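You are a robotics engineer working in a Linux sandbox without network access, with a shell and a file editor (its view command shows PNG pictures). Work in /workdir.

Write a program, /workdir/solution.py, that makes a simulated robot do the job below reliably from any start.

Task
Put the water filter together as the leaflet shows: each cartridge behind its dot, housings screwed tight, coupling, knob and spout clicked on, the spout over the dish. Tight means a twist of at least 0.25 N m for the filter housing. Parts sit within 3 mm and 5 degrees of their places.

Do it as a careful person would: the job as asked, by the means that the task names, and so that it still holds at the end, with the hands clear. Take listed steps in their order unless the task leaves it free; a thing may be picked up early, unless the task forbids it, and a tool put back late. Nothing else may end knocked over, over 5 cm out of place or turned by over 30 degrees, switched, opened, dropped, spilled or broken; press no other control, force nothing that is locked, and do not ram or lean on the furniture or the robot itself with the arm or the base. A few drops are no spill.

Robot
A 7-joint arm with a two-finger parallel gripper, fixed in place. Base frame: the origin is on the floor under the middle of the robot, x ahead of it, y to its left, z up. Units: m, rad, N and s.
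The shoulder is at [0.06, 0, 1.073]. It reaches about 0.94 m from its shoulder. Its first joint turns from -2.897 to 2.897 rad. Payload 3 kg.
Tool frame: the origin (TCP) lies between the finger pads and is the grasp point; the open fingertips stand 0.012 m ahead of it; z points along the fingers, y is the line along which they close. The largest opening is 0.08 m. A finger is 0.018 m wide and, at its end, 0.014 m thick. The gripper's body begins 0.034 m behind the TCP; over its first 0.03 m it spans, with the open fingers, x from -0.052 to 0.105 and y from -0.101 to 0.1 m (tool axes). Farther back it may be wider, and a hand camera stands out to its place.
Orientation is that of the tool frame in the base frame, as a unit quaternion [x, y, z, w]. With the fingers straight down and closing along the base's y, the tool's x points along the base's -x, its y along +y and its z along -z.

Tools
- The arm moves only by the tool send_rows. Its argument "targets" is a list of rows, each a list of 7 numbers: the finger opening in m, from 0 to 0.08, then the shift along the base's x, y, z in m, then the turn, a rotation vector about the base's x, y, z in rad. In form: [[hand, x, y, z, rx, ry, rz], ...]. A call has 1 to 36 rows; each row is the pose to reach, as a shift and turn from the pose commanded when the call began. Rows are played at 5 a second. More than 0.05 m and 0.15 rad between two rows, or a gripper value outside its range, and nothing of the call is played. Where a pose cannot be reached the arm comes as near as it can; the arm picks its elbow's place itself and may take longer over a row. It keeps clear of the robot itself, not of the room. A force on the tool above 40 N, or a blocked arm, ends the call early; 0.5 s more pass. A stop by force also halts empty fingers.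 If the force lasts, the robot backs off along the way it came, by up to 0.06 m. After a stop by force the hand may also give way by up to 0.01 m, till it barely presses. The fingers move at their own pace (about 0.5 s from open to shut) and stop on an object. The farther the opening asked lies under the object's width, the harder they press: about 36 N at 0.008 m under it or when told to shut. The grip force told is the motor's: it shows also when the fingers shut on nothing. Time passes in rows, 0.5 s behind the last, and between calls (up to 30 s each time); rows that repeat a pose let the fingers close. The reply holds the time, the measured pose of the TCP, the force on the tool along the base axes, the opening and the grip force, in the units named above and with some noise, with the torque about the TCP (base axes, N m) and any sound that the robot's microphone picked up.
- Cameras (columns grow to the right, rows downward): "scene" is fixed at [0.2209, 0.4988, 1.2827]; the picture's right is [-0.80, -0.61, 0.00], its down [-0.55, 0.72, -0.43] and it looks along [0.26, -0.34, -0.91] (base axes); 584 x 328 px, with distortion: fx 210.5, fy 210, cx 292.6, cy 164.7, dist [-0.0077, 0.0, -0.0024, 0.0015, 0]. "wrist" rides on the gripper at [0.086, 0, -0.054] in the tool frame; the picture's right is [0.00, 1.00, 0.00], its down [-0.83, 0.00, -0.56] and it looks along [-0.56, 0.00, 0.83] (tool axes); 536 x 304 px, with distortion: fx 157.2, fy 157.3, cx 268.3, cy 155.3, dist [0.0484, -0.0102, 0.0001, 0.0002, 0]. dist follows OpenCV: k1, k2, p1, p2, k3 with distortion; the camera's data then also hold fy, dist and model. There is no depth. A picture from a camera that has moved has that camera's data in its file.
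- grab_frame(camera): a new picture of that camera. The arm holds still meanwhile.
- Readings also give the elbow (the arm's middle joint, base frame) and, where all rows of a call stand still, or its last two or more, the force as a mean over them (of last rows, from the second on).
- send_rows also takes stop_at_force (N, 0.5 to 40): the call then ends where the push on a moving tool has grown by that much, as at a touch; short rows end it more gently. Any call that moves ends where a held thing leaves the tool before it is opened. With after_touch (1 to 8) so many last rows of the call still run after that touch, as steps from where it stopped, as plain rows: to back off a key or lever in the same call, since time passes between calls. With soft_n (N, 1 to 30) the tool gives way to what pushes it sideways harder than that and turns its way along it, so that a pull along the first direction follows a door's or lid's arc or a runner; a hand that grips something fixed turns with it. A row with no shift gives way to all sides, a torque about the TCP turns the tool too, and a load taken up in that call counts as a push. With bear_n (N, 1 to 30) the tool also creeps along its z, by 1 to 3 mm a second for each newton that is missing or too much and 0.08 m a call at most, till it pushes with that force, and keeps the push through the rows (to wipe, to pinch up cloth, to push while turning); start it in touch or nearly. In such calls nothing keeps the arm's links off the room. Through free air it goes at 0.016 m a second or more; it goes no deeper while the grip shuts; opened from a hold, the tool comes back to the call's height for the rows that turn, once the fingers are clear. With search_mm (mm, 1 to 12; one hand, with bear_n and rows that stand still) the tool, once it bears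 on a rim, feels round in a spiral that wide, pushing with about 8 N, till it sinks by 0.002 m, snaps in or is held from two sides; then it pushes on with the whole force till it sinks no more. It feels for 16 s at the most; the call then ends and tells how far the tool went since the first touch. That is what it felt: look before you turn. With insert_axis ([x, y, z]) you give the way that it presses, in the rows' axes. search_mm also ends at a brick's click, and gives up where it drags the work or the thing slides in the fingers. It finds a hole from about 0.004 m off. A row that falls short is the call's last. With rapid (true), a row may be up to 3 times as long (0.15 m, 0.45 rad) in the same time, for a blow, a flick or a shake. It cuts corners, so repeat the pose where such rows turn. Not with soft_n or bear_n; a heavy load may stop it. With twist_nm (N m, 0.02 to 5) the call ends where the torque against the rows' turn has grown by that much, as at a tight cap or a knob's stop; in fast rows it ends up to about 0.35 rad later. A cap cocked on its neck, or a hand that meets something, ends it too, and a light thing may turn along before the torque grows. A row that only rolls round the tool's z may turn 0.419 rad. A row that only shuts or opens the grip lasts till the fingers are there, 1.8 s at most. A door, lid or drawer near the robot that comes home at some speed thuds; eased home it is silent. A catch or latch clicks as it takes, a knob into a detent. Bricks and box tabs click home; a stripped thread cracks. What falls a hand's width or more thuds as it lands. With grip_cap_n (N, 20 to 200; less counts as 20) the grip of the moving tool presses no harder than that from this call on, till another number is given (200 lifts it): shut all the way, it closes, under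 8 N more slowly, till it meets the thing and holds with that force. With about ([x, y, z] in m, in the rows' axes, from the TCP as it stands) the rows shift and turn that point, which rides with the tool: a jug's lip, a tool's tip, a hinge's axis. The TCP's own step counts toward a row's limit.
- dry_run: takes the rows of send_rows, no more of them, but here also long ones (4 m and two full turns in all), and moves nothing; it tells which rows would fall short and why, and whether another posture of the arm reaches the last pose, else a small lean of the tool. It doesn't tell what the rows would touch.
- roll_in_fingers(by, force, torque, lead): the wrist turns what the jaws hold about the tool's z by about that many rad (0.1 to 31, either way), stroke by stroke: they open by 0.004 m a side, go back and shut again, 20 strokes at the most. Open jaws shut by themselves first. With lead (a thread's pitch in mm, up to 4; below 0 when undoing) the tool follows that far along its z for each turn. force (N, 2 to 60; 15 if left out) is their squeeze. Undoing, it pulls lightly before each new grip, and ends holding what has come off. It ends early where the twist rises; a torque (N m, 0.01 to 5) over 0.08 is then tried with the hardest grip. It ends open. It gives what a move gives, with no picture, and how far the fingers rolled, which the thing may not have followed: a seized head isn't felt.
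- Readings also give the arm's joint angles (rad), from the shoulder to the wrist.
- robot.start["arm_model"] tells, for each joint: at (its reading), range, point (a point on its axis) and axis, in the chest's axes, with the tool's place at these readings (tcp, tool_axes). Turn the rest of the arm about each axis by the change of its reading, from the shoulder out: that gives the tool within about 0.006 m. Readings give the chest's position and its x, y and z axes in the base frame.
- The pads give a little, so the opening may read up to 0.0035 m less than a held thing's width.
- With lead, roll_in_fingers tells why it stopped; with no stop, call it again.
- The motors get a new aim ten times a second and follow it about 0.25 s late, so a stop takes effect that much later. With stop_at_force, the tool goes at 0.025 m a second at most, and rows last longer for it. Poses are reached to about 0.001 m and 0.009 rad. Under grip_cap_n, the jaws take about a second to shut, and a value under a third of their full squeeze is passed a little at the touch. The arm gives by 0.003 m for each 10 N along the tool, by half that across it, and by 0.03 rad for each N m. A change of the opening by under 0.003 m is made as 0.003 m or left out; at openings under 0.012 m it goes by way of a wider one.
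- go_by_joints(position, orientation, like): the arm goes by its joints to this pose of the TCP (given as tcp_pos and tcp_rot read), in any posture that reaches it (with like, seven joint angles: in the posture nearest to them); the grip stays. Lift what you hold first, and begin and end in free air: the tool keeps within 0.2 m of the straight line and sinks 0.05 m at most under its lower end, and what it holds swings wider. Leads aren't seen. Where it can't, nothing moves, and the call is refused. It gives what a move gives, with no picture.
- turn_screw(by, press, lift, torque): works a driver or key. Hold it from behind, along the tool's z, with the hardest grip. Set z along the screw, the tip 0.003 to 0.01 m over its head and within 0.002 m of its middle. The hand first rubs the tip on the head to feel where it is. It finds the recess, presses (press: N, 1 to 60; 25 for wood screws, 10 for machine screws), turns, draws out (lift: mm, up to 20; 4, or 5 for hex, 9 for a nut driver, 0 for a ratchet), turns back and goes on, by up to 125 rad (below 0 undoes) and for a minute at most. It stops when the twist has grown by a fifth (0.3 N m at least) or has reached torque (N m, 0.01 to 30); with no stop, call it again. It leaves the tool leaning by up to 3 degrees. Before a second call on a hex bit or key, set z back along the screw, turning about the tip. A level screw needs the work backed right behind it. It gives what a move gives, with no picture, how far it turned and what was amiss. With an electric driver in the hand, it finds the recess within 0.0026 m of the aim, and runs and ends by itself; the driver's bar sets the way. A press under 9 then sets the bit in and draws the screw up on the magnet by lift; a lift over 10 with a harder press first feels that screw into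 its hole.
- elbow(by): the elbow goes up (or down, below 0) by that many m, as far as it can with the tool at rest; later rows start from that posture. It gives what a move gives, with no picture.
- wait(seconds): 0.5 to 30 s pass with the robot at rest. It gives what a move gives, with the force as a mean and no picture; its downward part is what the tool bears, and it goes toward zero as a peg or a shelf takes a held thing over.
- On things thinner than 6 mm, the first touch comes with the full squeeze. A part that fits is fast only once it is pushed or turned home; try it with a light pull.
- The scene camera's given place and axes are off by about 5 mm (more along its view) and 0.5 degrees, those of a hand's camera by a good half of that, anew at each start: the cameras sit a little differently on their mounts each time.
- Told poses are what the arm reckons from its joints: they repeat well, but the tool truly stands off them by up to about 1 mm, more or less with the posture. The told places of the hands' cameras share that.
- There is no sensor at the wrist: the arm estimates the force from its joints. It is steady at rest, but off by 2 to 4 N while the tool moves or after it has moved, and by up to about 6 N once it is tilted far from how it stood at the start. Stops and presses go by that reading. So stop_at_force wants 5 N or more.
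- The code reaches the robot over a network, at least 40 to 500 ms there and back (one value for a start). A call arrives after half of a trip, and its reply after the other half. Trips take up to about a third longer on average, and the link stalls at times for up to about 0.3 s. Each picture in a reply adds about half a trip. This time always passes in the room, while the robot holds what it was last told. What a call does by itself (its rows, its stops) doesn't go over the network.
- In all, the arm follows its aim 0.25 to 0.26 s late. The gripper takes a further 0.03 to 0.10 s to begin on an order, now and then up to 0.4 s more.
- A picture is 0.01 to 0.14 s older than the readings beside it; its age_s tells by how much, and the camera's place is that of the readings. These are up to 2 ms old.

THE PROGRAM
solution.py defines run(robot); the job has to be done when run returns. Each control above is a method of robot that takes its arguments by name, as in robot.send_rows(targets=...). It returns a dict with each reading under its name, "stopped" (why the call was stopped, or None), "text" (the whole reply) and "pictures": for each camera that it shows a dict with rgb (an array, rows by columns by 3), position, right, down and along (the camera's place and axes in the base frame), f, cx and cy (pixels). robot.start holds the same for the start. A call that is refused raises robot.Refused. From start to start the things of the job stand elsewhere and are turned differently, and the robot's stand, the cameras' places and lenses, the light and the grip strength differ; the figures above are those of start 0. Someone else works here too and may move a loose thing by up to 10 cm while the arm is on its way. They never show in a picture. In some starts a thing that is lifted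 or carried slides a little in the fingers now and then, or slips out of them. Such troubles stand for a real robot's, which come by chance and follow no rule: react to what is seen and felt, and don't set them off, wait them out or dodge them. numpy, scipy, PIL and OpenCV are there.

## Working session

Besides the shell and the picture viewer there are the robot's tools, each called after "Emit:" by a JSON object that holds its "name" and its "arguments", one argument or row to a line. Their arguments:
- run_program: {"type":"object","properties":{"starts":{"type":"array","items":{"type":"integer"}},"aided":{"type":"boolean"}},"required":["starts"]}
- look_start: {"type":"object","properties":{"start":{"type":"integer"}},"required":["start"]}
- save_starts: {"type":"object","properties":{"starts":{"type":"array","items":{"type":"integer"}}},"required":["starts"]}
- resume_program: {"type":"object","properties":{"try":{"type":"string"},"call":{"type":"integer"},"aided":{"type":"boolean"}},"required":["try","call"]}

Start 0 reads:
clock: 0.0
tcp_pos: [0.1524, 0.35, 1.0421]
tcp_rot: [0.0, 1.0, 0.001, 0.001]
wrist_force: [0.0, 0.0, 0.0]
torque: [0.0, 0.0, 0.0]
width: 0.08
gripper_force: 0.1
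joint angles: [1.29, -0.548, 0.023, 2.686, 0.014, 1.002, 1.302]
elbow: [0.0322, -0.0899, 1.3858]
chest position: [0.0, 0.0001, 1.073]
chest axes: [[1.0, 0.0, 0.0], [0.0, 1.0, 0.0], [0.0, 0.0, 1.0]]
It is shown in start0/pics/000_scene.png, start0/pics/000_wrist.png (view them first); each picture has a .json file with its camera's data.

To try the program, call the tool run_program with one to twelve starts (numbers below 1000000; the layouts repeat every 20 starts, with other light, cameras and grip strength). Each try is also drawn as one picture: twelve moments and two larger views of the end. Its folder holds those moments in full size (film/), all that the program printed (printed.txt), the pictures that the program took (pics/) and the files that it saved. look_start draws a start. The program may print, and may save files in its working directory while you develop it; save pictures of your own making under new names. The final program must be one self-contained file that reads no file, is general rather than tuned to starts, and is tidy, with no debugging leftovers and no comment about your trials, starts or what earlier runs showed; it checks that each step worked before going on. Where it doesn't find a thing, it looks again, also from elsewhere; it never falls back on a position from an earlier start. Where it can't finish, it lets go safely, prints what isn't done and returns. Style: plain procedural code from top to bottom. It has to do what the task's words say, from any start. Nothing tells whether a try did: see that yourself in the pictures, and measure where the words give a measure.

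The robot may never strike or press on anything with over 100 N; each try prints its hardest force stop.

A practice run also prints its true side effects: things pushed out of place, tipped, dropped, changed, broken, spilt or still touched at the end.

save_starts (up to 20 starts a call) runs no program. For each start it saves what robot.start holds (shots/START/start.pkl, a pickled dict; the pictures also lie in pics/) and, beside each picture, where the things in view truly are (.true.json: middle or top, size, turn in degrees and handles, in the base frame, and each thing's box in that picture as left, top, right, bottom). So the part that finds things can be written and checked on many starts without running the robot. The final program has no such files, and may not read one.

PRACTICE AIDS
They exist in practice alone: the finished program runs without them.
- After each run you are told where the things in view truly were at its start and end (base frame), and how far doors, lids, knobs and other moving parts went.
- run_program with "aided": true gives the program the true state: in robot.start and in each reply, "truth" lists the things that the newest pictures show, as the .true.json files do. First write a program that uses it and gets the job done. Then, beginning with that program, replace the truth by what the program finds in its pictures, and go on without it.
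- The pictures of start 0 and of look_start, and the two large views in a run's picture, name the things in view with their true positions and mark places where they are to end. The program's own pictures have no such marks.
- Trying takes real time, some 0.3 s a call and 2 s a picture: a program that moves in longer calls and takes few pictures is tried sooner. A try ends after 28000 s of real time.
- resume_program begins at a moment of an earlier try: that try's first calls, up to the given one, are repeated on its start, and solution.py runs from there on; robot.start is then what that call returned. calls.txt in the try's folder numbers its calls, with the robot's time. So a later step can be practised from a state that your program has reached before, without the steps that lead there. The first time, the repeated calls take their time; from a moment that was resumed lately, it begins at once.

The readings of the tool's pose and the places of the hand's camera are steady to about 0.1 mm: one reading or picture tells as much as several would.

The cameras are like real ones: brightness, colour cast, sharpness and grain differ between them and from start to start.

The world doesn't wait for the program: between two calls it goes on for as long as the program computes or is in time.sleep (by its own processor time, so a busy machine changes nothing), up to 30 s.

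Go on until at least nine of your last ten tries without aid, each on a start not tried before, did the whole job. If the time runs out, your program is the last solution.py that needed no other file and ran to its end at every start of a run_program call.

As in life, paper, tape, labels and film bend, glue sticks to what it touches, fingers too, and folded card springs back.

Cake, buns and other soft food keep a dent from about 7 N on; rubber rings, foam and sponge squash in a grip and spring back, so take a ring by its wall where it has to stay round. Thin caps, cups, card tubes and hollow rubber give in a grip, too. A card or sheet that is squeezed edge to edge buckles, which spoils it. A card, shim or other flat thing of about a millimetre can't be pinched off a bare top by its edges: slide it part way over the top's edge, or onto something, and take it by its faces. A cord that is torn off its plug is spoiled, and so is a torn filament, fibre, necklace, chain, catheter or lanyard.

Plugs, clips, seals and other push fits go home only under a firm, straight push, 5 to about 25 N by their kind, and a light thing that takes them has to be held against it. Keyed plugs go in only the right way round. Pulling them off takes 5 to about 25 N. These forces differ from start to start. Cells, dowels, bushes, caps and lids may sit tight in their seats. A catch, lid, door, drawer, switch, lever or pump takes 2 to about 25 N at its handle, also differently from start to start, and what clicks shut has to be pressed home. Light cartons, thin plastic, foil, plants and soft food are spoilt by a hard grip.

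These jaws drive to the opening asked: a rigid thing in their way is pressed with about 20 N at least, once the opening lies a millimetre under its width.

```bash
cd /workdir; ls -laR . | head -50; cat start0/pics/*.json; nproc; free -g; python3 -V; pip list 2>/dev/null
```

```text
.:
total 16
drwxr-xr-x  4 agent agent 4096 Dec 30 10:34 .
drwxr-xr-x 22 root  root  4096 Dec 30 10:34 ..
drwxr-xr-x  2 agent agent 4096 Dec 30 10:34 pics
drwxr-xr-x  3 agent agent 4096 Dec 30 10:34 start0

./pics:
total 8
drwxr-xr-x 2 agent agent 4096 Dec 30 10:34 .
drwxr-xr-x 4 agent agent 4096 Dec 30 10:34 ..

./start0:
total 12
drwxr-xr-x 3 agent agent 4096 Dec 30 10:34 .
drwxr-xr-x 4 agent agent 4096 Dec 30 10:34 ..
drwxr-xr-x 2 agent agent 4096 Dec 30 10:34 pics

./start0/pics:
total 544
drwxr-xr-x 2 agent agent   4096 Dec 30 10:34 .
drwxr-xr-x 3 agent agent   4096 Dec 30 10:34 ..
-rw-r--r-- 1 agent agent    274 Jan  1  1970 000_scene.json
-rw-r--r-- 1 agent agent 304863 Jan  1  1970 000_scene.png
-rw-r--r-- 1 agent agent    271 Jan  1  1970 000_wrist.json
-rw-r--r-- 1 agent agent 230882 Jan  1  1970 000_wrist.png
{"position": [0.2209, 0.4988, 1.2827], "right": [-0.7957, -0.6057, 0.0], "down": [-0.5483, 0.7202, -0.4251], "along": [0.2575, -0.3382, -0.9052], "f": 210.5, "cx": 292.6, "cy": 164.7, "fy": 210.0, "dist": [-0.0077, 0.0, -0.0024, 0.0015, 0], "model": "radial", "age_s": 0.12}{"position": [0.0658, 0.3507, 1.095], "right": [-0.0005, 1.0, 0.0014], "down": [0.8278, -0.0005, 0.561], "along": [0.561, 0.0015, -0.8278], "f": 157.2, "cx": 268.3, "cy": 155.3, "fy": 157.3, "dist": [0.0484, -0.0102, 0.0001, 0.0002, 0], "model": "radial", "age_s": 0.015}2
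               total        used        free      shared  buff/cache   available
Mem:               3           0           3           0           0           3
Swap:              0           0           0
Python 3.13.15
```

View /workdir/start0/pics/000_scene.png

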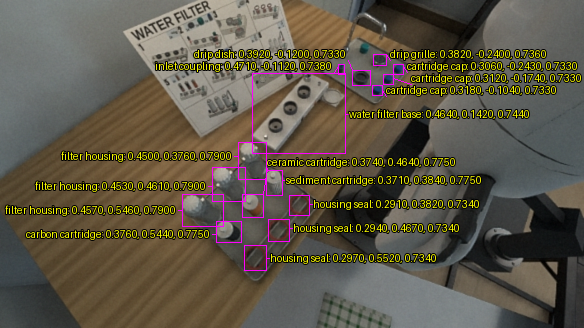

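View /workdir/start0/pics/000_wrist.png

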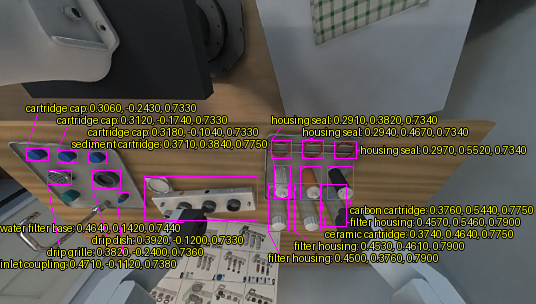

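Emit:
{"name": "save_starts", "arguments": {
  "starts": [0,1,2,3,4,5,6,7,8,9,10,11,12,13,14,15,16,17,18,19]
}}

```text
shots/0: start.pkl, pics/000_scene.true.json, pics/000_wrist.true.json
shots/1: start.pkl, pics/000_scene.true.json, pics/000_wrist.true.json
shots/2: start.pkl, pics/000_scene.true.json, pics/000_wrist.true.json
shots/3: start.pkl, pics/000_scene.true.json, pics/000_wrist.true.json
shots/4: start.pkl, pics/000_scene.true.json, pics/000_wrist.true.json
shots/5: start.pkl, pics/000_scene.true.json, pics/000_wrist.true.json
shots/6: start.pkl, pics/000_scene.true.json, pics/000_wrist.true.json
shots/7: start.pkl, pics/000_scene.true.json, pics/000_wrist.true.json
shots/8: start.pkl, pics/000_scene.true.json, pics/000_wrist.true.json
shots/9: start.pkl, pics/000_scene.true.json, pics/000_wrist.true.json
shots/10: start.pkl, pics/000_scene.true.json, pics/000_wrist.true.json
shots/11: start.pkl, pics/000_scene.true.json, pics/000_wrist.true.json
shots/12: start.pkl, pics/000_scene.true.json, pics/000_wrist.true.json
shots/13: start.pkl, pics/000_scene.true.json, pics/000_wrist.true.json
shots/14: start.pkl, pics/000_scene.true.json, pics/000_wrist.true.json
shots/15: start.pkl, pics/000_scene.true.json, pics/000_wrist.true.json
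shots/16: start.pkl, pics/000_scene.true.json, pics/000_wrist.true.json
shots/17: start.pkl, pics/000_scene.true.json, pics/000_wrist.true.json
shots/18: start.pkl, pics/000_scene.true.json, pics/000_wrist.true.json
shots/19: start.pkl, pics/000_scene.true.json, pics/000_wrist.true.json
```

Emit:
{"name": "look_start", "arguments": {
  "start": 1
}}

```text
clock: 0.0
tcp_pos: [0.4128, 0.2345, 1.0014]
tcp_rot: [0.0, 1.0, 0.0, 0.0]
wrist_force: [0.0, 0.0, 0.0]
torque: [0.0, 0.0, 0.0]
width: 0.08
gripper_force: 0.1
joint angles: [0.586, -0.278, 0.0, 2.567, 0.0, 0.852, 0.586]
elbow: [0.054, -0.004, 1.4001]
chest position: [-0.0, -0.0, 1.0731]
chest axes: [[1.0, 0.0, 0.0], [0.0, 1.0, 0.0], [0.0, 0.0, 1.0]]
pictures: runs/002_start1/pics/000_scene.png, runs/002_start1/pics/000_wrist.png
```

```bash
cd /workdir; ls -R shots/0 runs; cat shots/0/pics/000_scene.true.json; echo; cat shots/0/pics/000_wrist.true.json; python3 -c "
import pickle
s=pickle.load(open('shots/0/start.pkl','rb'))
for k,v in s.items():
    if k=='pictures':
        for c,p in v.items(): print(c,{a:(b if a!='rgb' else b.shape) for a,b in p.items()})
    else: print(k,':',v)
"; python3 -c "import cv2,scipy,numpy;print(cv2.__version__,scipy.__version__,numpy.__version__)"; python3 -c "import matplotlib"; python3 -c "import torch"; which gcc g++ cc
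```

```text
runs:
002_start1

runs/002_start1:
pics

runs/002_start1/pics:
000_scene.json
000_scene.png
000_wrist.json
000_wrist.png

shots/0:
pics
start.pkl

shots/0/pics:
000_scene.json
000_scene.png
000_scene.true.json
000_wrist.json
000_wrist.png
000_wrist.true.json
{"time_s": 0.0, "things": [{"name": "water filter base", "centre": [0.464, 0.142, 0.744], "size": [0.32, 0.155, 0.048], "yaw": -86.0, "tilt": 0, "foot_top_z": [0.72, 0.768], "box": [252, 73, 345, 153]}, {"name": "housing seal", "centre": [0.297, 0.552, 0.734], "size": [0.054, 0.054, 0.004], "yaw": -2.0, "tilt": 0, "foot_top_z": [0.732, 0.736], "box": [244, 245, 266, 270]}, {"name": "sediment cartridge", "centre": [0.371, 0.384, 0.775], "size": [0.036, 0.036, 0.102], "yaw": -2.0, "tilt": 0, "foot_top_z": [0.724, 0.826], "box": [266, 170, 282, 195]}, {"name": "cartridge cap", "centre": [0.318, -0.104, 0.733], "size": [0.028, 0.028, 0.018], "yaw": -5.0, "tilt": 0, "foot_top_z": [0.724, 0.742], "box": [372, 85, 382, 95]}, {"name": "housing seal", "centre": [0.294, 0.467, 0.734], "size": [0.054, 0.054, 0.004], "yaw": -2.0, "tilt": 0, "foot_top_z": [0.732, 0.736], "box": [268, 219, 289, 241]}, {"name": "carbon cartridge", "centre": [0.376, 0.544, 0.775], "size": [0.036, 0.036, 0.102], "yaw": -2.0, "tilt": 0, "foot_top_z": [0.724, 0.826], "box": [216, 221, 241, 242]}, {"name": "cartridge cap", "centre": [0.312, -0.174, 0.733], "size": [0.028, 0.028, 0.018], "yaw": -5.0, "tilt": 0, "foot_top_z": [0.724, 0.742], "box": [383, 74, 393, 84]}, {"name": "housing seal", "centre": [0.291, 0.382, 0.734], "size": [0.054, 0.054, 0.004], "yaw": -2.0, "tilt": 0, "foot_top_z": [0.732, 0.736], "box": [289, 195, 309, 215]}, {"name": "ceramic cartridge", "centre": [0.374, 0.464, 0.775], "size": [0.036, 0.036, 0.102], "yaw": -2.0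, "tilt": 0, "foot_top_z": [0.724, 0.826], "box": [242, 194, 263, 217]}, {"name": "cartridge cap", "centre": [0.306, -0.243, 0.733], "size": [0.028, 0.028, 0.018], "yaw": -5.0, "tilt": 0, "foot_top_z": [0.724, 0.742], "box": [393, 64, 403, 74]}, {"name": "drip dish", "centre": [0.392, -0.12, 0.733], "size": [0.056, 0.056, 0.018], "yaw": -5.0, "tilt": 0, "foot_top_z": [0.724, 0.742], "box": [352, 70, 370, 85]}, {"name": "drip grille", "centre": [0.382, -0.24, 0.736], "size": [0.048, 0.048, 0.008], "yaw": -5.0, "tilt": 0, "foot_top_z": [0.732, 0.74], "box": [373, 54, 386, 65]}, {"name": "filter housing", "centre": [0.457, 0.546, 0.79], "size": [0.053, 0.053, 0.133], "yaw": -2.0, "tilt": 0, "foot_top_z": [0.724, 0.857], "box": [182, 194, 223, 226]}, {"name": "filter housing", "centre": [0.453, 0.461, 0.79], "size": [0.053, 0.053, 0.133], "yaw": -2.0, "tilt": 0, "foot_top_z": [0.724, 0.857], "box": [212, 167, 245, 201]}, {"name": "filter housing", "centre": [0.45, 0.376, 0.79], "size": [0.053, 0.053, 0.133], "yaw": -2.0, "tilt": 0, "foot_top_z": [0.724, 0.857], "box": [238, 142, 266, 179]}, {"name": "inlet coupling", "centre": [0.471, -0.112, 0.738], "size": [0.02, 0.02, 0.028], "yaw": -5.0, "tilt": 0, "foot_top_z": [0.724, 0.752], "box": [338, 64, 344, 74]}]}
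{"time_s": 0.0, "things": [{"name": "water filter base", "centre": [0.464, 0.142, 0.744], "size": [0.32, 0.155, 0.048], "yaw": -86.0, "tilt": 0, "foot_top_z": [0.72, 0.768], "box": [144, 176, 257, 220]}, {"name": "housing seal", "centre": [0.297, 0.552, 0.734], "size": [0.054, 0.054, 0.004], "yaw": -2.0, "tilt": 0, "foot_top_z": [0.732, 0.736], "box": [334, 141, 356, 158]}, {"name": "sediment cartridge", "centre": [0.371, 0.384, 0.775], "size": [0.036, 0.036, 0.102], "yaw": -2.0, "tilt": 0, "foot_top_z": [0.724, 0.826], "box": [274, 165, 290, 198]}, {"name": "cartridge cap", "centre": [0.318, -0.104, 0.733], "size": [0.028, 0.028, 0.018], "yaw": -5.0, "tilt": 0, "foot_top_z": [0.724, 0.742], "box": [88, 151, 106, 163]}, {"name": "housing seal", "centre": [0.294, 0.467, 0.734], "size": [0.054, 0.054, 0.004], "yaw": -2.0, "tilt": 0, "foot_top_z": [0.732, 0.736], "box": [302, 140, 323, 158]}, {"name": "carbon cartridge", "centre": [0.376, 0.544, 0.775], "size": [0.036, 0.036, 0.102], "yaw": -2.0, "tilt": 0, "foot_top_z": [0.724, 0.826], "box": [327, 166, 353, 199]}, {"name": "cartridge cap", "centre": [0.312, -0.174, 0.733], "size": [0.028, 0.028, 0.018], "yaw": -5.0, "tilt": 0, "foot_top_z": [0.724, 0.742], "box": [57, 150, 77, 162]}, {"name": "housing seal", "centre": [0.291, 0.382, 0.734], "size": [0.054, 0.054, 0.004], "yaw": -2.0, "tilt": 0, "foot_top_z": [0.732, 0.736], "box": [271, 140, 291, 158]}, {"name": "ceramic cartridge", "centre": [0.374, 0.464, 0.775], "size": [0.036, 0.036, 0.102], "yaw": -2.0, "tilt": 0, "foot_top_z": [0.724, 0.826], "box": [300, 166, 321, 199]}, {"name": "cartridge cap", "centre": [0.306, -0.243, 0.733], "size": [0.028, 0.028, 0.018], "yaw": -5.0, "tilt": 0, "foot_top_z": [0.724, 0.742], "box": [26, 148, 48, 160]}, {"name": "drip dish", "centre":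 [0.392, -0.12, 0.733], "size": [0.056, 0.056, 0.018], "yaw": -5.0, "tilt": 0, "foot_top_z": [0.724, 0.742], "box": [92, 170, 120, 188]}, {"name": "drip grille", "centre": [0.382, -0.24, 0.736], "size": [0.048, 0.048, 0.008], "yaw": -5.0, "tilt": 0, "foot_top_z": [0.732, 0.74], "box": [47, 170, 71, 184]}, {"name": "filter housing", "centre": [0.457, 0.546, 0.79], "size": [0.053, 0.053, 0.133], "yaw": -2.0, "tilt": 0, "foot_top_z": [0.724, 0.857], "box": [320, 184, 346, 226]}, {"name": "filter housing", "centre": [0.453, 0.461, 0.79], "size": [0.053, 0.053, 0.133], "yaw": -2.0, "tilt": 0, "foot_top_z": [0.724, 0.857], "box": [294, 183, 320, 231]}, {"name": "filter housing", "centre": [0.45, 0.376, 0.79], "size": [0.053, 0.053, 0.133], "yaw": -2.0, "tilt": 0, "foot_top_z": [0.724, 0.857], "box": [268, 183, 288, 231]}, {"name": "inlet coupling", "centre": [0.471, -0.112, 0.738], "size": [0.02, 0.02, 0.028], "yaw": -5.0, "tilt": 0, "foot_top_z": [0.724, 0.752], "box": [117, 192, 129, 203]}]}stopped : None
text : clock: 0.0
tcp_pos: [0.1524, 0.35, 1.0421]
tcp_rot: [0.0, 1.0, 0.001, 0.001]
wrist_force: [0.0, 0.0, 0.0]
torque: [0.0, 0.0, 0.0]
width: 0.08
gripper_force: 0.1
joint angles: [1.29, -0.548, 0.023, 2.686, 0.014, 1.002, 1.302]
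elbow: [0.0322, -0.0899, 1.3858]
chest position: [0.0, 0.0001, 1.073]
chest axes: [[1.0, 0.0, 0.0], [0.0, 1.0, 0.0], [0.0, 0.0, 1.0]]
clock : 0.0
tcp_pos : [0.1524, 0.35, 1.0421]
tcp_rot : [0.0, 1.0, 0.001, 0.001]
wrist_force : [0.0, 0.0, 0.0]
torque : [0.0, 0.0, 0.0]
width : 0.08
gripper_force : 0.1
joint angles : [1.29, -0.548, 0.023, 2.686, 0.014, 1.002, 1.302]
elbow : [0.0322, -0.0899, 1.3858]
chest position : [0.0, 0.0001, 1.073]
chest axes : [[1.0, 0.0, 0.0], [0.0, 1.0, 0.0], [0.0, 0.0, 1.0]]
scene {'position': array([0.2209, 0.4988, 1.2827]), 'right': array([-0.7957, -0.6057,  0.    ]), 'down': array([-0.5483,  0.7202, -0.4251]), 'along': array([ 0.2575, -0.3382, -0.9052]), 'f': 210.5, 'cx': 292.6, 'cy': 164.7, 'fy': 210.0, 'dist': array([-0.0077,  0.    , -0.0024,  0.0015,  0.    ]), 'model': 'radial', 'age_s': 0.12, 'rgb': (328, 584, 3)}
wrist {'position': array([0.0658, 0.3507, 1.095 ]), 'right': array([-5.0e-04,  1.0e+00,  1.4e-03]), 'down': array([ 8.278e-01, -5.000e-04,  5.610e-01]), 'along': array([ 0.561 ,  0.0015, -0.8278]), 'f': 157.2, 'cx': 268.3, 'cy': 155.3, 'fy': 157.3, 'dist': array([ 0.0484, -0.0102,  0.0001,  0.0002,  0.    ]), 'model': 'radial', 'age_s': 0.015, 'rgb': (304, 536, 3)}
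arm_model : {'at': [1.28945, -0.54856, 0.02321, 2.68693, 0.01361, 1.00182, 1.30132], 'range': [[-2.86234, 2.86234], [-1.72788, 1.72788], [-2.86234, 2.86234], [0.10472, 3.03687], [-2.86234, 2.86234], [-0.57596, 3.12414], [-3.64774, 2.07694]], 'point': [[0.06, 0.0, 0.0], [0.06, 0.0, 0.0], [0.0142, -0.1583, 0.2696], [0.0319, -0.0902, 0.3126], [0.1288, 0.265, 0.1758], [0.1288, 0.265, 0.1758], [0.1522, 0.35, 0.0689]], 'axis': [[0.0, 0.0, 1.0], [-0.9607, 0.2777, 0.0], [-0.1448, -0.501, 0.8533], [-0.9659, 0.2586, -0.0121], [0.2244, 0.8128, -0.5375], [-0.9641, 0.2657, -0.0006], [0.001, 0.0012, -1.0]], 'slides': [False, False, False, False, False, False, False], 'tcp': [0.1523, 0.3501, -0.0311], 'tool_axes': [[-1.0, -0.0005, -0.001], [-0.0005, 1.0, 0.0012], [0.001, 0.0012, -1.0]]}
4.12.0 1.16.1 2.3.5Traceback (most recent call last):
  File "<string>", line 1, in <module>
    import matplotlib
ModuleNotFoundError: No module named 'matplotlib'
Traceback (most recent call last):
  File "<string>", line 1, in <module>
    import torch
ModuleNotFoundError: No module named 'torch'
which: no gcc in (/usr/local/sbin:/usr/local/bin:/usr/sbin:/usr/bin:/sbin:/bin)
which: no g++ in (/usr/local/sbin:/usr/local/bin:/usr/sbin:/usr/bin:/sbin:/bin)
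which: no cc in (/usr/local/sbin:/usr/local/bin:/usr/sbin:/usr/bin:/sbin:/bin)
```

```bash
cd /workdir; mkdir -p v; cat > tools.py <<'EOF'
import pickle, json, numpy as np, cv2, glob
def load(s): return pickle.load(open(f'/workdir/shots/{s}/start.pkl','rb'))
def truth(s):
    out=[]
    for c in ('scene','wrist'):
        for t in json.load(open(f'/workdir/shots/{s}/pics/000_{c}.true.json'))['things']:
            if not any(o['name']==t['name'] and o['centre']==t['centre'] for o in out): out.append(t)
    return out
def up(img,k): return cv2.resize(img,None,fx=k,fy=k,interpolation=cv2.INTER_CUBIC)
def sheet(imgs,cols):
    h=max(i.shape[0] for i in imgs); w=max(i.shape[1] for i in imgs)
    rows=(len(imgs)+cols-1)//cols
    o=np.zeros((rows*h,cols*w,3),np.uint8)
    for k,i in enumerate(imgs):
        if i.ndim==2: i=np.dstack([i]*3)
        o[k//cols*h:k//cols*h+i.shape[0],k%cols*w:k%cols*w+i.shape[1]]=i
    return o
def save(n,rgb): cv2.imwrite('/workdir/v/'+n+'.png',rgb[...,::-1])
EOF
python3 -c "
from tools import *
s=load(0)
save('a',up(s['pictures']['scene']['rgb'],3))
save('b',sheet([load(i)['pictures']['scene']['rgb'] for i in range(12)],3))
for i in range(20):
    s=load(i); T=truth(i)
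    print(i,s['tcp_pos'],s['chest position'],np.round(s['pictures']['scene']['position'],2), s['pictures']['scene']['rgb'].shape, s['pictures']['wrist']['rgb'].shape,s['pictures']['wrist']['f'],len(T), [ (t['centre'],t['yaw']) for t in T if 'base' in t['name']])
seen={}
for i in range(20):
    for t in truth(i): seen.setdefault((t['name'],tuple(t['size'])),t)
for k,v in sorted(seen.items()): print(v)
"
```

```text
0 [0.1524, 0.35, 1.0421] [0.0, 0.0001, 1.073] [0.22 0.5  1.28] (328, 584, 3) (304, 536, 3) 157.2 16 [([0.464, 0.142, 0.744], -86.0)]
1 [0.4128, 0.2345, 1.0014] [-0.0, -0.0, 1.0731] [0.05 0.5  1.44] (328, 584, 3) (304, 536, 3) 157.2 16 [([0.49, 0.143, 0.744], -99.0)]
2 [0.2646, 0.4066, 0.993] [0.0002, 0.0, 1.0731] [ 0.4  -0.65  1.44] (328, 584, 3) (304, 536, 3) 157.2 16 [([0.551, 0.141, 0.744], -88.0)]
3 [0.0247, 0.3874, 1.0637] [0.0001, -0.0001, 1.0729] [0.22 0.65 1.44] (328, 584, 3) (304, 536, 3) 157.2 16 [([0.396, 0.464, 0.744], -40.0)]
4 [0.2229, 0.4675, 0.9872] [-0.0001, 0.0002, 1.0731] [ 0.4  -0.65  1.44] (328, 584, 3) (304, 536, 3) 157.2 16 [([0.505, 0.289, 0.744], -91.0)]
5 [0.4028, 0.1064, 1.0174] [0.0, 0.0, 1.0729] [0.22 0.5  1.28] (328, 584, 3) (304, 536, 3) 157.2 16 [([0.429, 0.139, 0.744], -88.0)]
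6 [0.5341, -0.0033, 0.9985] [-0.0001, 0.0002, 1.0731] [0.05 0.5  1.44] (328, 584, 3) (304, 536, 3) 157.2 16 [([0.584, 0.148, 0.744], -73.0)]
7 [0.4236, 0.1185, 1.0598] [-0.0001, 0.0002, 1.073] [0.22 0.65 1.44] (328, 584, 3) (304, 536, 3) 157.2 16 [([0.404, 0.243, 0.744], -94.0)]
8 [0.2133, 0.3835, 0.9705] [0.0, 0.0001, 1.0731] [0.4  0.5  1.28] (328, 584, 3) (304, 536, 3) 157.2 16 [([0.421, 0.429, 0.744], -37.0)]
9 [0.3324, 0.4505, 1.0524] [-0.0001, 0.0, 1.0729] [0.05 0.65 1.28] (328, 584, 3) (304, 536, 3) 157.2 16 [([0.579, 0.298, 0.744], -102.0)]
10 [0.4802, -0.0696, 0.9747] [0.0, 0.0001, 1.073] [0.4  0.5  1.44] (328, 584, 3) (304, 536, 3) 157.2 16 [([0.451, 0.155, 0.744], -98.0)]
11 [0.2086, 0.3251, 0.9894] [0.0001, -0.0001, 1.0732] [ 0.4  -0.65  1.44] (328, 584, 3) (304, 536, 3) 157.2 16 [([0.436, 0.255, 0.744], -94.0)]
12 [0.4768, 0.0889, 0.9715] [-0.0002, -0.0001, 1.0731] [0.05 0.5  1.28] (328, 584, 3) (304, 536, 3) 157.2 16 [([0.601, 0.207, 0.744], -92.0)]
13 [0.5014, 0.0055, 1.0691] [0.0, -0.0, 1.0729] [0.22 0.5  1.44] (328, 584, 3) (304, 536, 3) 157.2 16 [([0.501, 0.308, 0.744], -93.0)]
14 [0.3088, 0.46, 0.9979] [0.0, 0.0, 1.073] [ 0.4  -0.5   1.28] (328, 584, 3) (304, 536, 3) 157.2 16 [([0.547, 0.14, 0.744], -90.0)]
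15 [0.476, -0.0916, 0.9942] [0.0001, 0.0001, 1.073] [0.4  0.65 1.28] (328, 584, 3) (304, 536, 3) 157.2 16 [([0.565, 0.154, 0.744], -82.0)]
16 [0.1975, 0.482, 1.0478] [0.0002, -0.0001, 1.0731] [0.22 0.65 1.44] (328, 584, 3) (304, 536, 3) 157.2 16 [([0.502, 0.143, 0.744], -91.0)]
17 [0.5306, 0.0685, 1.0663] [0.0, -0.0, 1.0728] [0.05 0.65 1.44] (328, 584, 3) (304, 536, 3) 157.2 16 [([0.516, 0.255, 0.744], -96.0)]
18 [0.5339, 0.0374, 0.9676] [0.0, -0.0001, 1.073] [0.05 0.5  1.44] (328, 584, 3) (304, 536, 3) 157.2 16 [([0.457, 0.159, 0.744], -92.0)]
19 [0.4289, 0.3596, 0.9902] [0.0002, -0.0, 1.0731] [0.05 0.5  1.28] (328, 584, 3) (304, 536, 3) 157.2 16 [([0.401, 0.295, 0.744], -84.0)]
{'name': 'carbon cartridge', 'centre': [0.376, 0.544, 0.775], 'size': [0.036, 0.036, 0.102], 'yaw': -2.0, 'tilt': 0, 'foot_top_z': [0.724, 0.826], 'box': [216, 221, 241, 242]}
{'name': 'cartridge cap', 'centre': [0.318, -0.104, 0.733], 'size': [0.028, 0.028, 0.018], 'yaw': -5.0, 'tilt': 0, 'foot_top_z': [0.724, 0.742], 'box': [372, 85, 382, 95]}
{'name': 'ceramic cartridge', 'centre': [0.374, 0.464, 0.775], 'size': [0.036, 0.036, 0.102], 'yaw': -2.0, 'tilt': 0, 'foot_top_z': [0.724, 0.826], 'box': [242, 194, 263, 217]}
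{'name': 'drip dish', 'centre': [0.392, -0.12, 0.733], 'size': [0.056, 0.056, 0.018], 'yaw': -5.0, 'tilt': 0, 'foot_top_z': [0.724, 0.742], 'box': [352, 70, 370, 85]}
{'name': 'drip grille', 'centre': [0.382, -0.24, 0.736], 'size': [0.048, 0.048, 0.008], 'yaw': -5.0, 'tilt': 0, 'foot_top_z': [0.732, 0.74], 'box': [373, 54, 386, 65]}
{'name': 'filter housing', 'centre': [0.457, 0.546, 0.79], 'size': [0.053, 0.053, 0.133], 'yaw': -2.0, 'tilt': 0, 'foot_top_z': [0.724, 0.857], 'box': [182, 194, 223, 226]}
{'name': 'housing seal', 'centre': [0.297, 0.552, 0.734], 'size': [0.054, 0.054, 0.004], 'yaw': -2.0, 'tilt': 0, 'foot_top_z': [0.732, 0.736], 'box': [244, 245, 266, 270]}
{'name': 'inlet coupling', 'centre': [0.471, -0.112, 0.738], 'size': [0.02, 0.02, 0.028], 'yaw': -5.0, 'tilt': 0, 'foot_top_z': [0.724, 0.752], 'box': [338, 64, 344, 74]}
{'name': 'sediment cartridge', 'centre': [0.371, 0.384, 0.775], 'size': [0.036, 0.036, 0.102], 'yaw': -2.0, 'tilt': 0, 'foot_top_z': [0.724, 0.826], 'box': [266, 170, 282, 195]}
{'name': 'water filter base', 'centre': [0.464, 0.142, 0.744], 'size': [0.32, 0.155, 0.048], 'yaw': -86.0, 'tilt': 0, 'foot_top_z': [0.72, 0.768], 'box': [252, 73, 345, 153]}
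```

View /workdir/v/a.png

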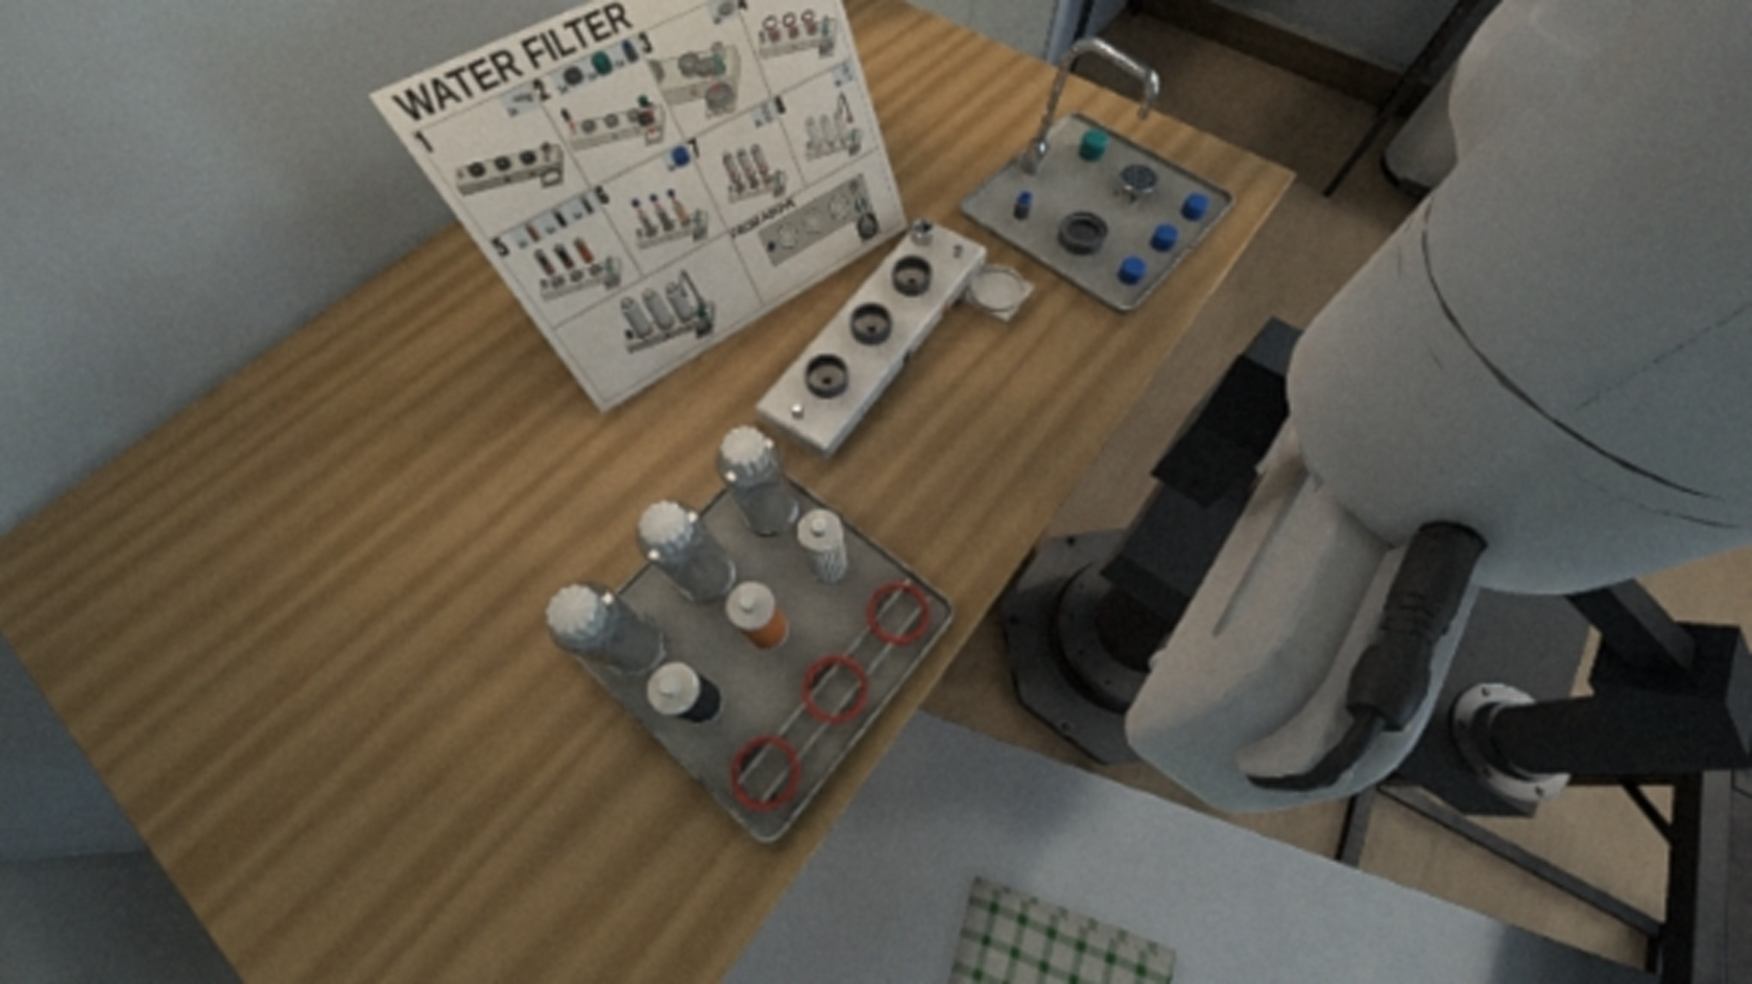

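View /workdir/v/b.png

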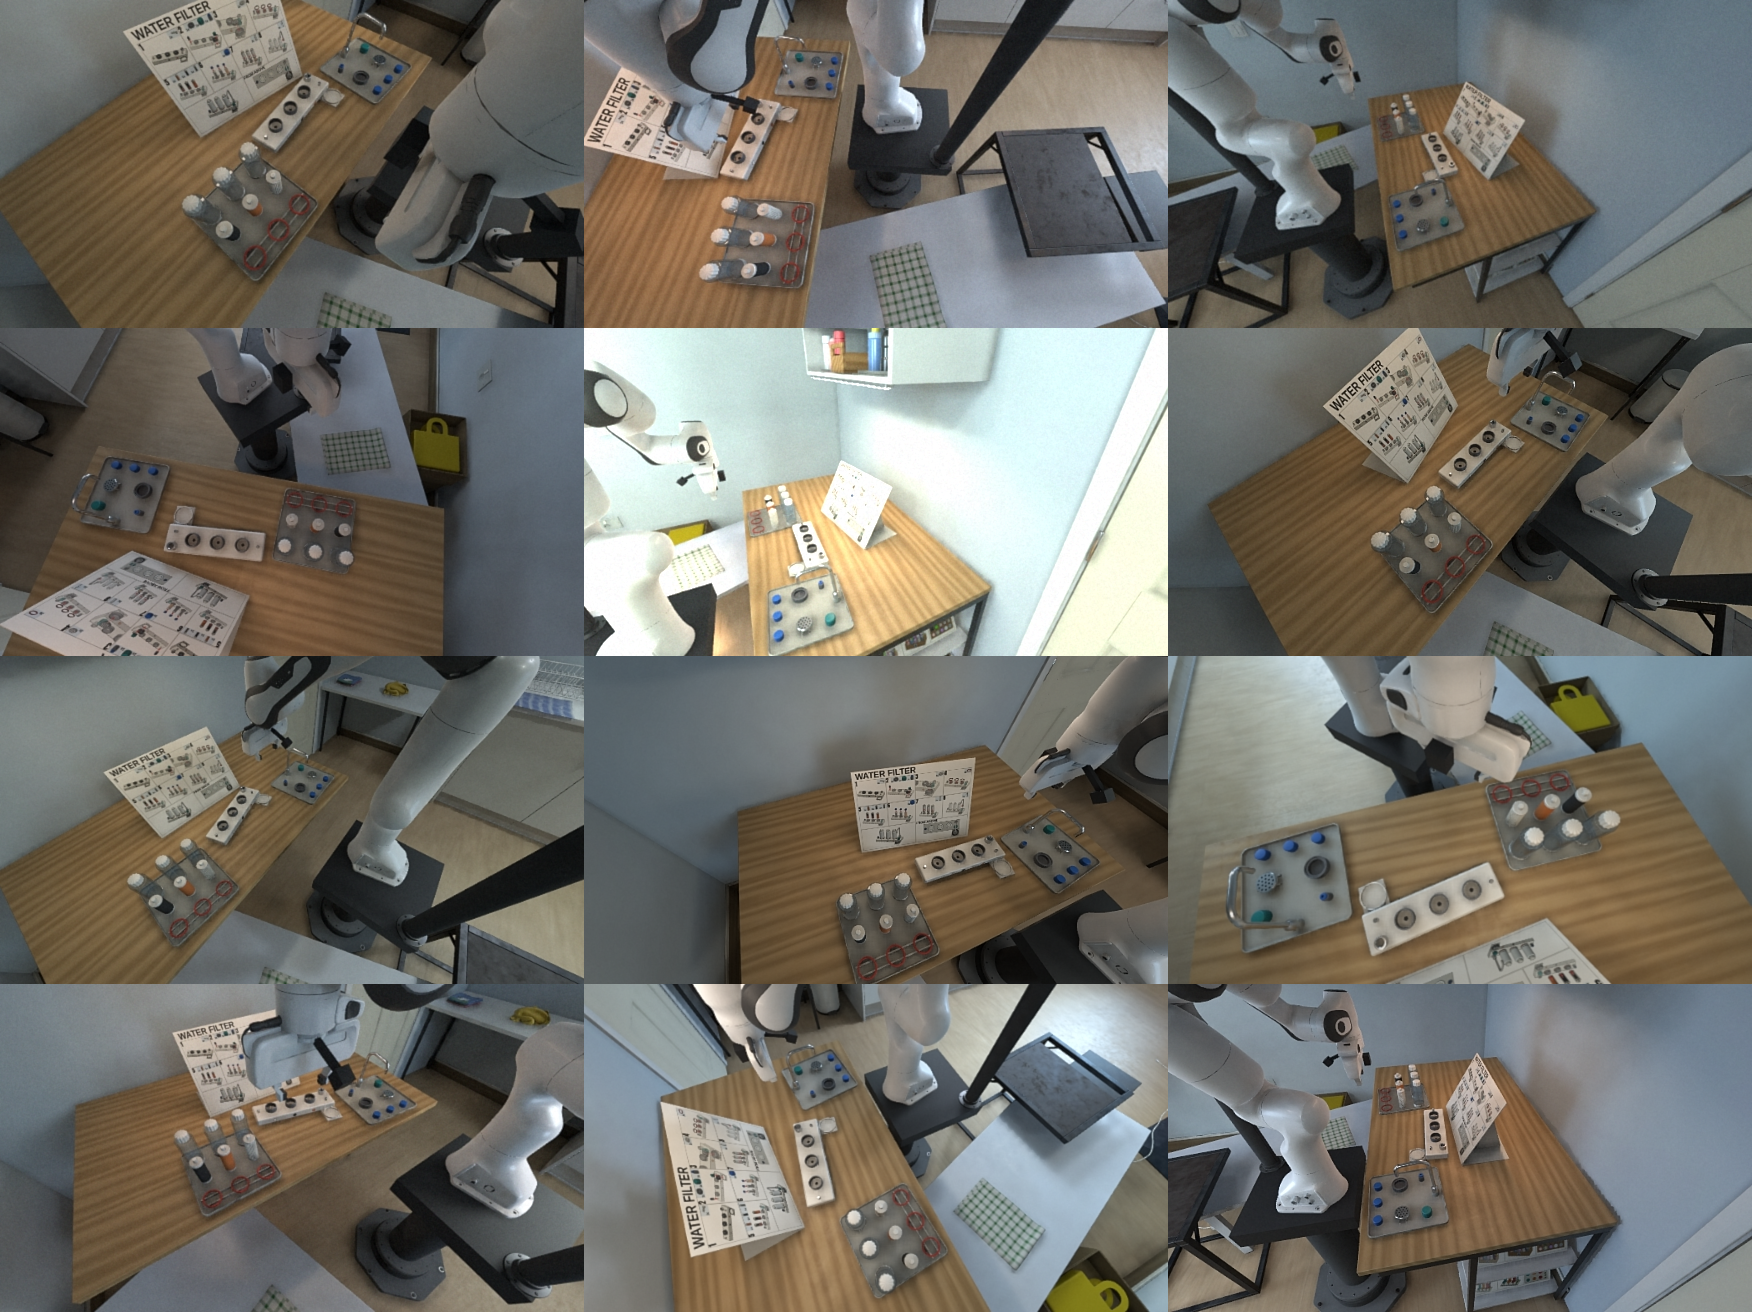

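```bash
cd /workdir; python3 -c "
from tools import *
save('a',sheet([load(i)['pictures']['scene']['rgb'] for i in range(12,20)],3))
save('b',sheet([load(i)['pictures']['wrist']['rgb'] for i in range(15)],3))
import math
for i in range(20):
    s=load(i); T=truth(i)
    b=[t for t in T if 'base' in t['name']][0]
    def g(n): return [t for t in T if n in t['name']]
    print(i,'base',b['centre'][:2],b['yaw'],'cer',g('ceramic')[0]['centre'][:2],g('ceramic')[0]['yaw'],'dish',g('dish')[0]['centre'][:2],g('dish')[0]['yaw'])
    for ref,names in ((g('ceramic')[0],['seal','cartridge','filter housing']),(g('dish')[0],['cap','grille','coupling'])):
        a=math.radians(ref['yaw']); R=np.array([[math.cos(a),math.sin(a)],[-math.sin(a),math.cos(a)]])
        o=[]
        for t in T:
            if any(t['name'].endswith(n) for n in names): o.append(t['name'][:3]+str(np.round(1000*R@(np.array(t['centre'][:2])-ref['centre'][:2])).astype(int)))
        print('    ',' '.join(o))
"
```

```text
0 base [0.464, 0.142] -86.0 cer [0.374, 0.464] -2.0 dish [0.392, -0.12] -5.0
     hou[-80  85] sed[  0 -80] hou[-80   0] car[-1 80] hou[-80 -85] cer[0 0] fil[80 85] fil[79  0] fil[ 79 -85]
     car[-75   9] car[-75 -61] car[ -75 -130] dri[   0 -120] inl[78 15]
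1 base [0.49, 0.143] -99.0 cer [0.371, 0.487] 1.0 dish [0.356, -0.128] 0.0
     hou[-80  84] sed[  0 -80] hou[-80  -1] car[ 0 80] hou[-81 -86] cer[0 0] fil[80 85] fil[80  0] fil[ 80 -85]
     car[-76  10] car[-76 -60] car[ -77 -130] dri[  -1 -120] inl[78 14]
2 base [0.551, 0.141] -88.0 cer [0.44, 0.477] 1.0 dish [0.417, -0.105] 0.0
     hou[-81  84] sed[  0 -80] hou[-80  -1] car[ 0 80] hou[-80 -85] cer[0 0] fil[79 85] fil[80  0] fil[ 80 -85]
     car[-76  10] car[-76 -60] car[ -76 -130] dri[   0 -120] inl[78 15]
3 base [0.396, 0.464] -40.0 cer [0.117, 0.633] 45.0 dish [0.544, 0.188] 47.0
     hou[-81  85] sed[ -1 -80] hou[-81   0] car[-1 80] hou[-81 -85] cer[0 0] fil[80 86] fil[79  0] fil[ 79 -85]
     car[-75  10] car[-76 -59] car[ -77 -129] dri[  -1 -120] inl[78 14]
4 base [0.505, 0.289] -91.0 cer [0.42, 0.598] 1.0 dish [0.44, 0.022] -5.0
     hou[-81  84] sed[  1 -79] hou[-80  -1] car[-1 80] hou[-79 -86] cer[0 0] fil[80 86] fil[80  1] fil[ 82 -83]
     car[-76  10] car[-77 -60] car[ -77 -129] dri[  -1 -120] inl[78 15]
5 base [0.429, 0.139] -88.0 cer [0.33, 0.478] -1.0 dish [0.33, -0.145] 5.0
     hou[-80  86] sed[ -1 -80] hou[-80   1] car[ 1 80] hou[-81 -84] cer[0 0] fil[81 84] fil[80 -1] fil[ 80 -86]
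     car[-76  11] car[-76 -60] car[ -77 -130] dri[   0 -119] inl[78 15]
6 base [0.584, 0.148] -73.0 cer [0.485, 0.497] -6.0 dish [0.48, -0.157] 4.0
     hou[-80  85] sed[  0 -79] hou[-80   0] car[ 0 80] hou[-80 -85] cer[0 0] fil[79 86] fil[79  0] fil[ 80 -84]
     car[-75  11] car[-76 -59] car[ -76 -129] dri[   0 -119] inl[78 15]
7 base [0.404, 0.243] -94.0 cer [0.326, 0.58] -1.0 dish [0.319, -0.035] 6.0
     hou[-80  85] sed[ -1 -80] hou[-80   0] car[ 0 80] hou[-81 -85] cer[0 0] fil[80 85] fil[79  0] fil[ 79 -85]
     car[-76  10] car[-76 -60] car[ -75 -130] dri[   0 -120] inl[78 16]
8 base [0.421, 0.429] -37.0 cer [0.099, 0.579] 43.0 dish [0.511, 0.153] 48.0
     hou[-80  86] sed[ -1 -80] hou[-80   1] car[ 1 80] hou[-81 -85] cer[0 0] fil[81 85] fil[80 -1] fil[ 79 -85]
     car[-76  10] car[-75 -60] car[ -75 -131] dri[   2 -120] inl[79 16]
9 base [0.579, 0.298] -102.0 cer [0.48, 0.615] 0.0 dish [0.476, 0.031] -5.0
     hou[-80  85] sed[  0 -80] hou[-80   0] car[ 0 80] hou[-80 -85] cer[0 0] fil[80 85] fil[80  0] fil[ 80 -85]
     car[-76   9] car[-76 -61] car[ -75 -131] dri[   0 -120] inl[78 16]
10 base [0.451, 0.155] -98.0 cer [0.335, 0.489] 4.0 dish [0.317, -0.148] 7.0
     hou[-80  84] sed[  0 -80] hou[-80   0] car[ 0 79] hou[-79 -86] cer[0 0] fil[79 85] fil[80  0] fil[ 80 -85]
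     car[-75   9] car[-76 -60] car[ -76 -131] dri[   0 -121] inl[78 15]
11 base [0.436, 0.255] -94.0 cer [0.334, 0.584] 3.0 dish [0.309, -0.02] 2.0
     hou[-81  84] sed[  1 -80] hou[-80  -1] car[-1 80] hou[-80 -86] cer[0 0] fil[79 85] fil[80  1] fil[ 81 -84]
     car[-77  11] car[-77 -59] car[ -77 -129] dri[  -1 -120] inl[78 15]
12 base [0.601, 0.207] -92.0 cer [0.486, 0.536] -2.0 dish [0.478, -0.072] -1.0
     hou[-81  84] sed[  0 -80] hou[-80  -1] car[-1 80] hou[-80 -86] cer[0 0] fil[79 86] fil[80  1] fil[ 80 -84]
     car[-76  10] car[-76 -60] car[ -76 -130] dri[   1 -120] inl[78 16]
13 base [0.501, 0.308] -93.0 cer [0.381, 0.623] -5.0 dish [0.367, 0.045] 0.0
     hou[-80  85] sed[  0 -80] hou[-80   0] car[ 0 79] hou[-80 -85] cer[0 0] fil[80 84] fil[80  0] fil[ 80 -85]
     car[-76  10] car[-76 -60] car[ -76 -130] dri[   0 -120] inl[78 15]
14 base [0.547, 0.14] -90.0 cer [0.426, 0.5] 3.0 dish [0.443, -0.145] -12.0
     hou[-80  86] sed[ -1 -80] hou[-80   1] car[ 0 80] hou[-81 -84] cer[0 0] fil[81 85] fil[80  0] fil[ 79 -85]
     car[-76  10] car[-76 -59] car[ -77 -129] dri[  -1 -120] inl[79 15]
15 base [0.565, 0.154] -82.0 cer [0.479, 0.48] -1.0 dish [0.464, -0.129] 0.0
     hou[-79  85] sed[ -1 -80] hou[-80   0] car[ 0 79] hou[-81 -85] cer[0 0] fil[81 84] fil[80 -1] fil[ 80 -86]
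     car[-76  10] car[-76 -60] car[ -77 -130] dri[  -1 -120] inl[78 14]
16 base [0.502, 0.143] -91.0 cer [0.435, 0.473] 0.0 dish [0.42, -0.146] 2.0
     hou[-79  85] sed[ -1 -80] hou[-80   0] car[ 1 80] hou[-81 -85] cer[0 0] fil[81 84] fil[80 -1] fil[ 79 -86]
     car[-76  11] car[-76 -59] car[ -76 -129] dri[   0 -119] inl[79 15]
17 base [0.516, 0.255] -96.0 cer [0.419, 0.608] -1.0 dish [0.414, 0.004] -1.0
     hou[-80  86] sed[ -1 -80] hou[-80   1] car[ 1 80] hou[-81 -84] cer[0 0] fil[81 85] fil[80  0] fil[ 79 -85]
     car[-76  11] car[-76 -59] car[ -77 -129] dri[  -1 -120] inl[78 15]
18 base [0.457, 0.159] -92.0 cer [0.342, 0.483] 0.0 dish [0.319, -0.107] 8.0
     hou[-79  86] sed[ -1 -80] hou[-80   1] car[ 1 80] hou[-81 -84] cer[0 0] fil[81 84] fil[80 -1] fil[ 79 -86]
     car[-76  10] car[-76 -60] car[ -76 -130] dri[   0 -120] inl[78 15]
19 base [0.401, 0.295] -84.0 cer [0.33, 0.615] -1.0 dish [0.322, 0.0] -2.0
     hou[-80  85] sed[  0 -80] hou[-80   0] car[ 0 80] hou[-80 -85] cer[0 0] fil[80 85] fil[80  0] fil[ 80 -85]
     car[-75  10] car[-76 -60] car[ -77 -130] dri[   0 -119] inl[79 15]
```

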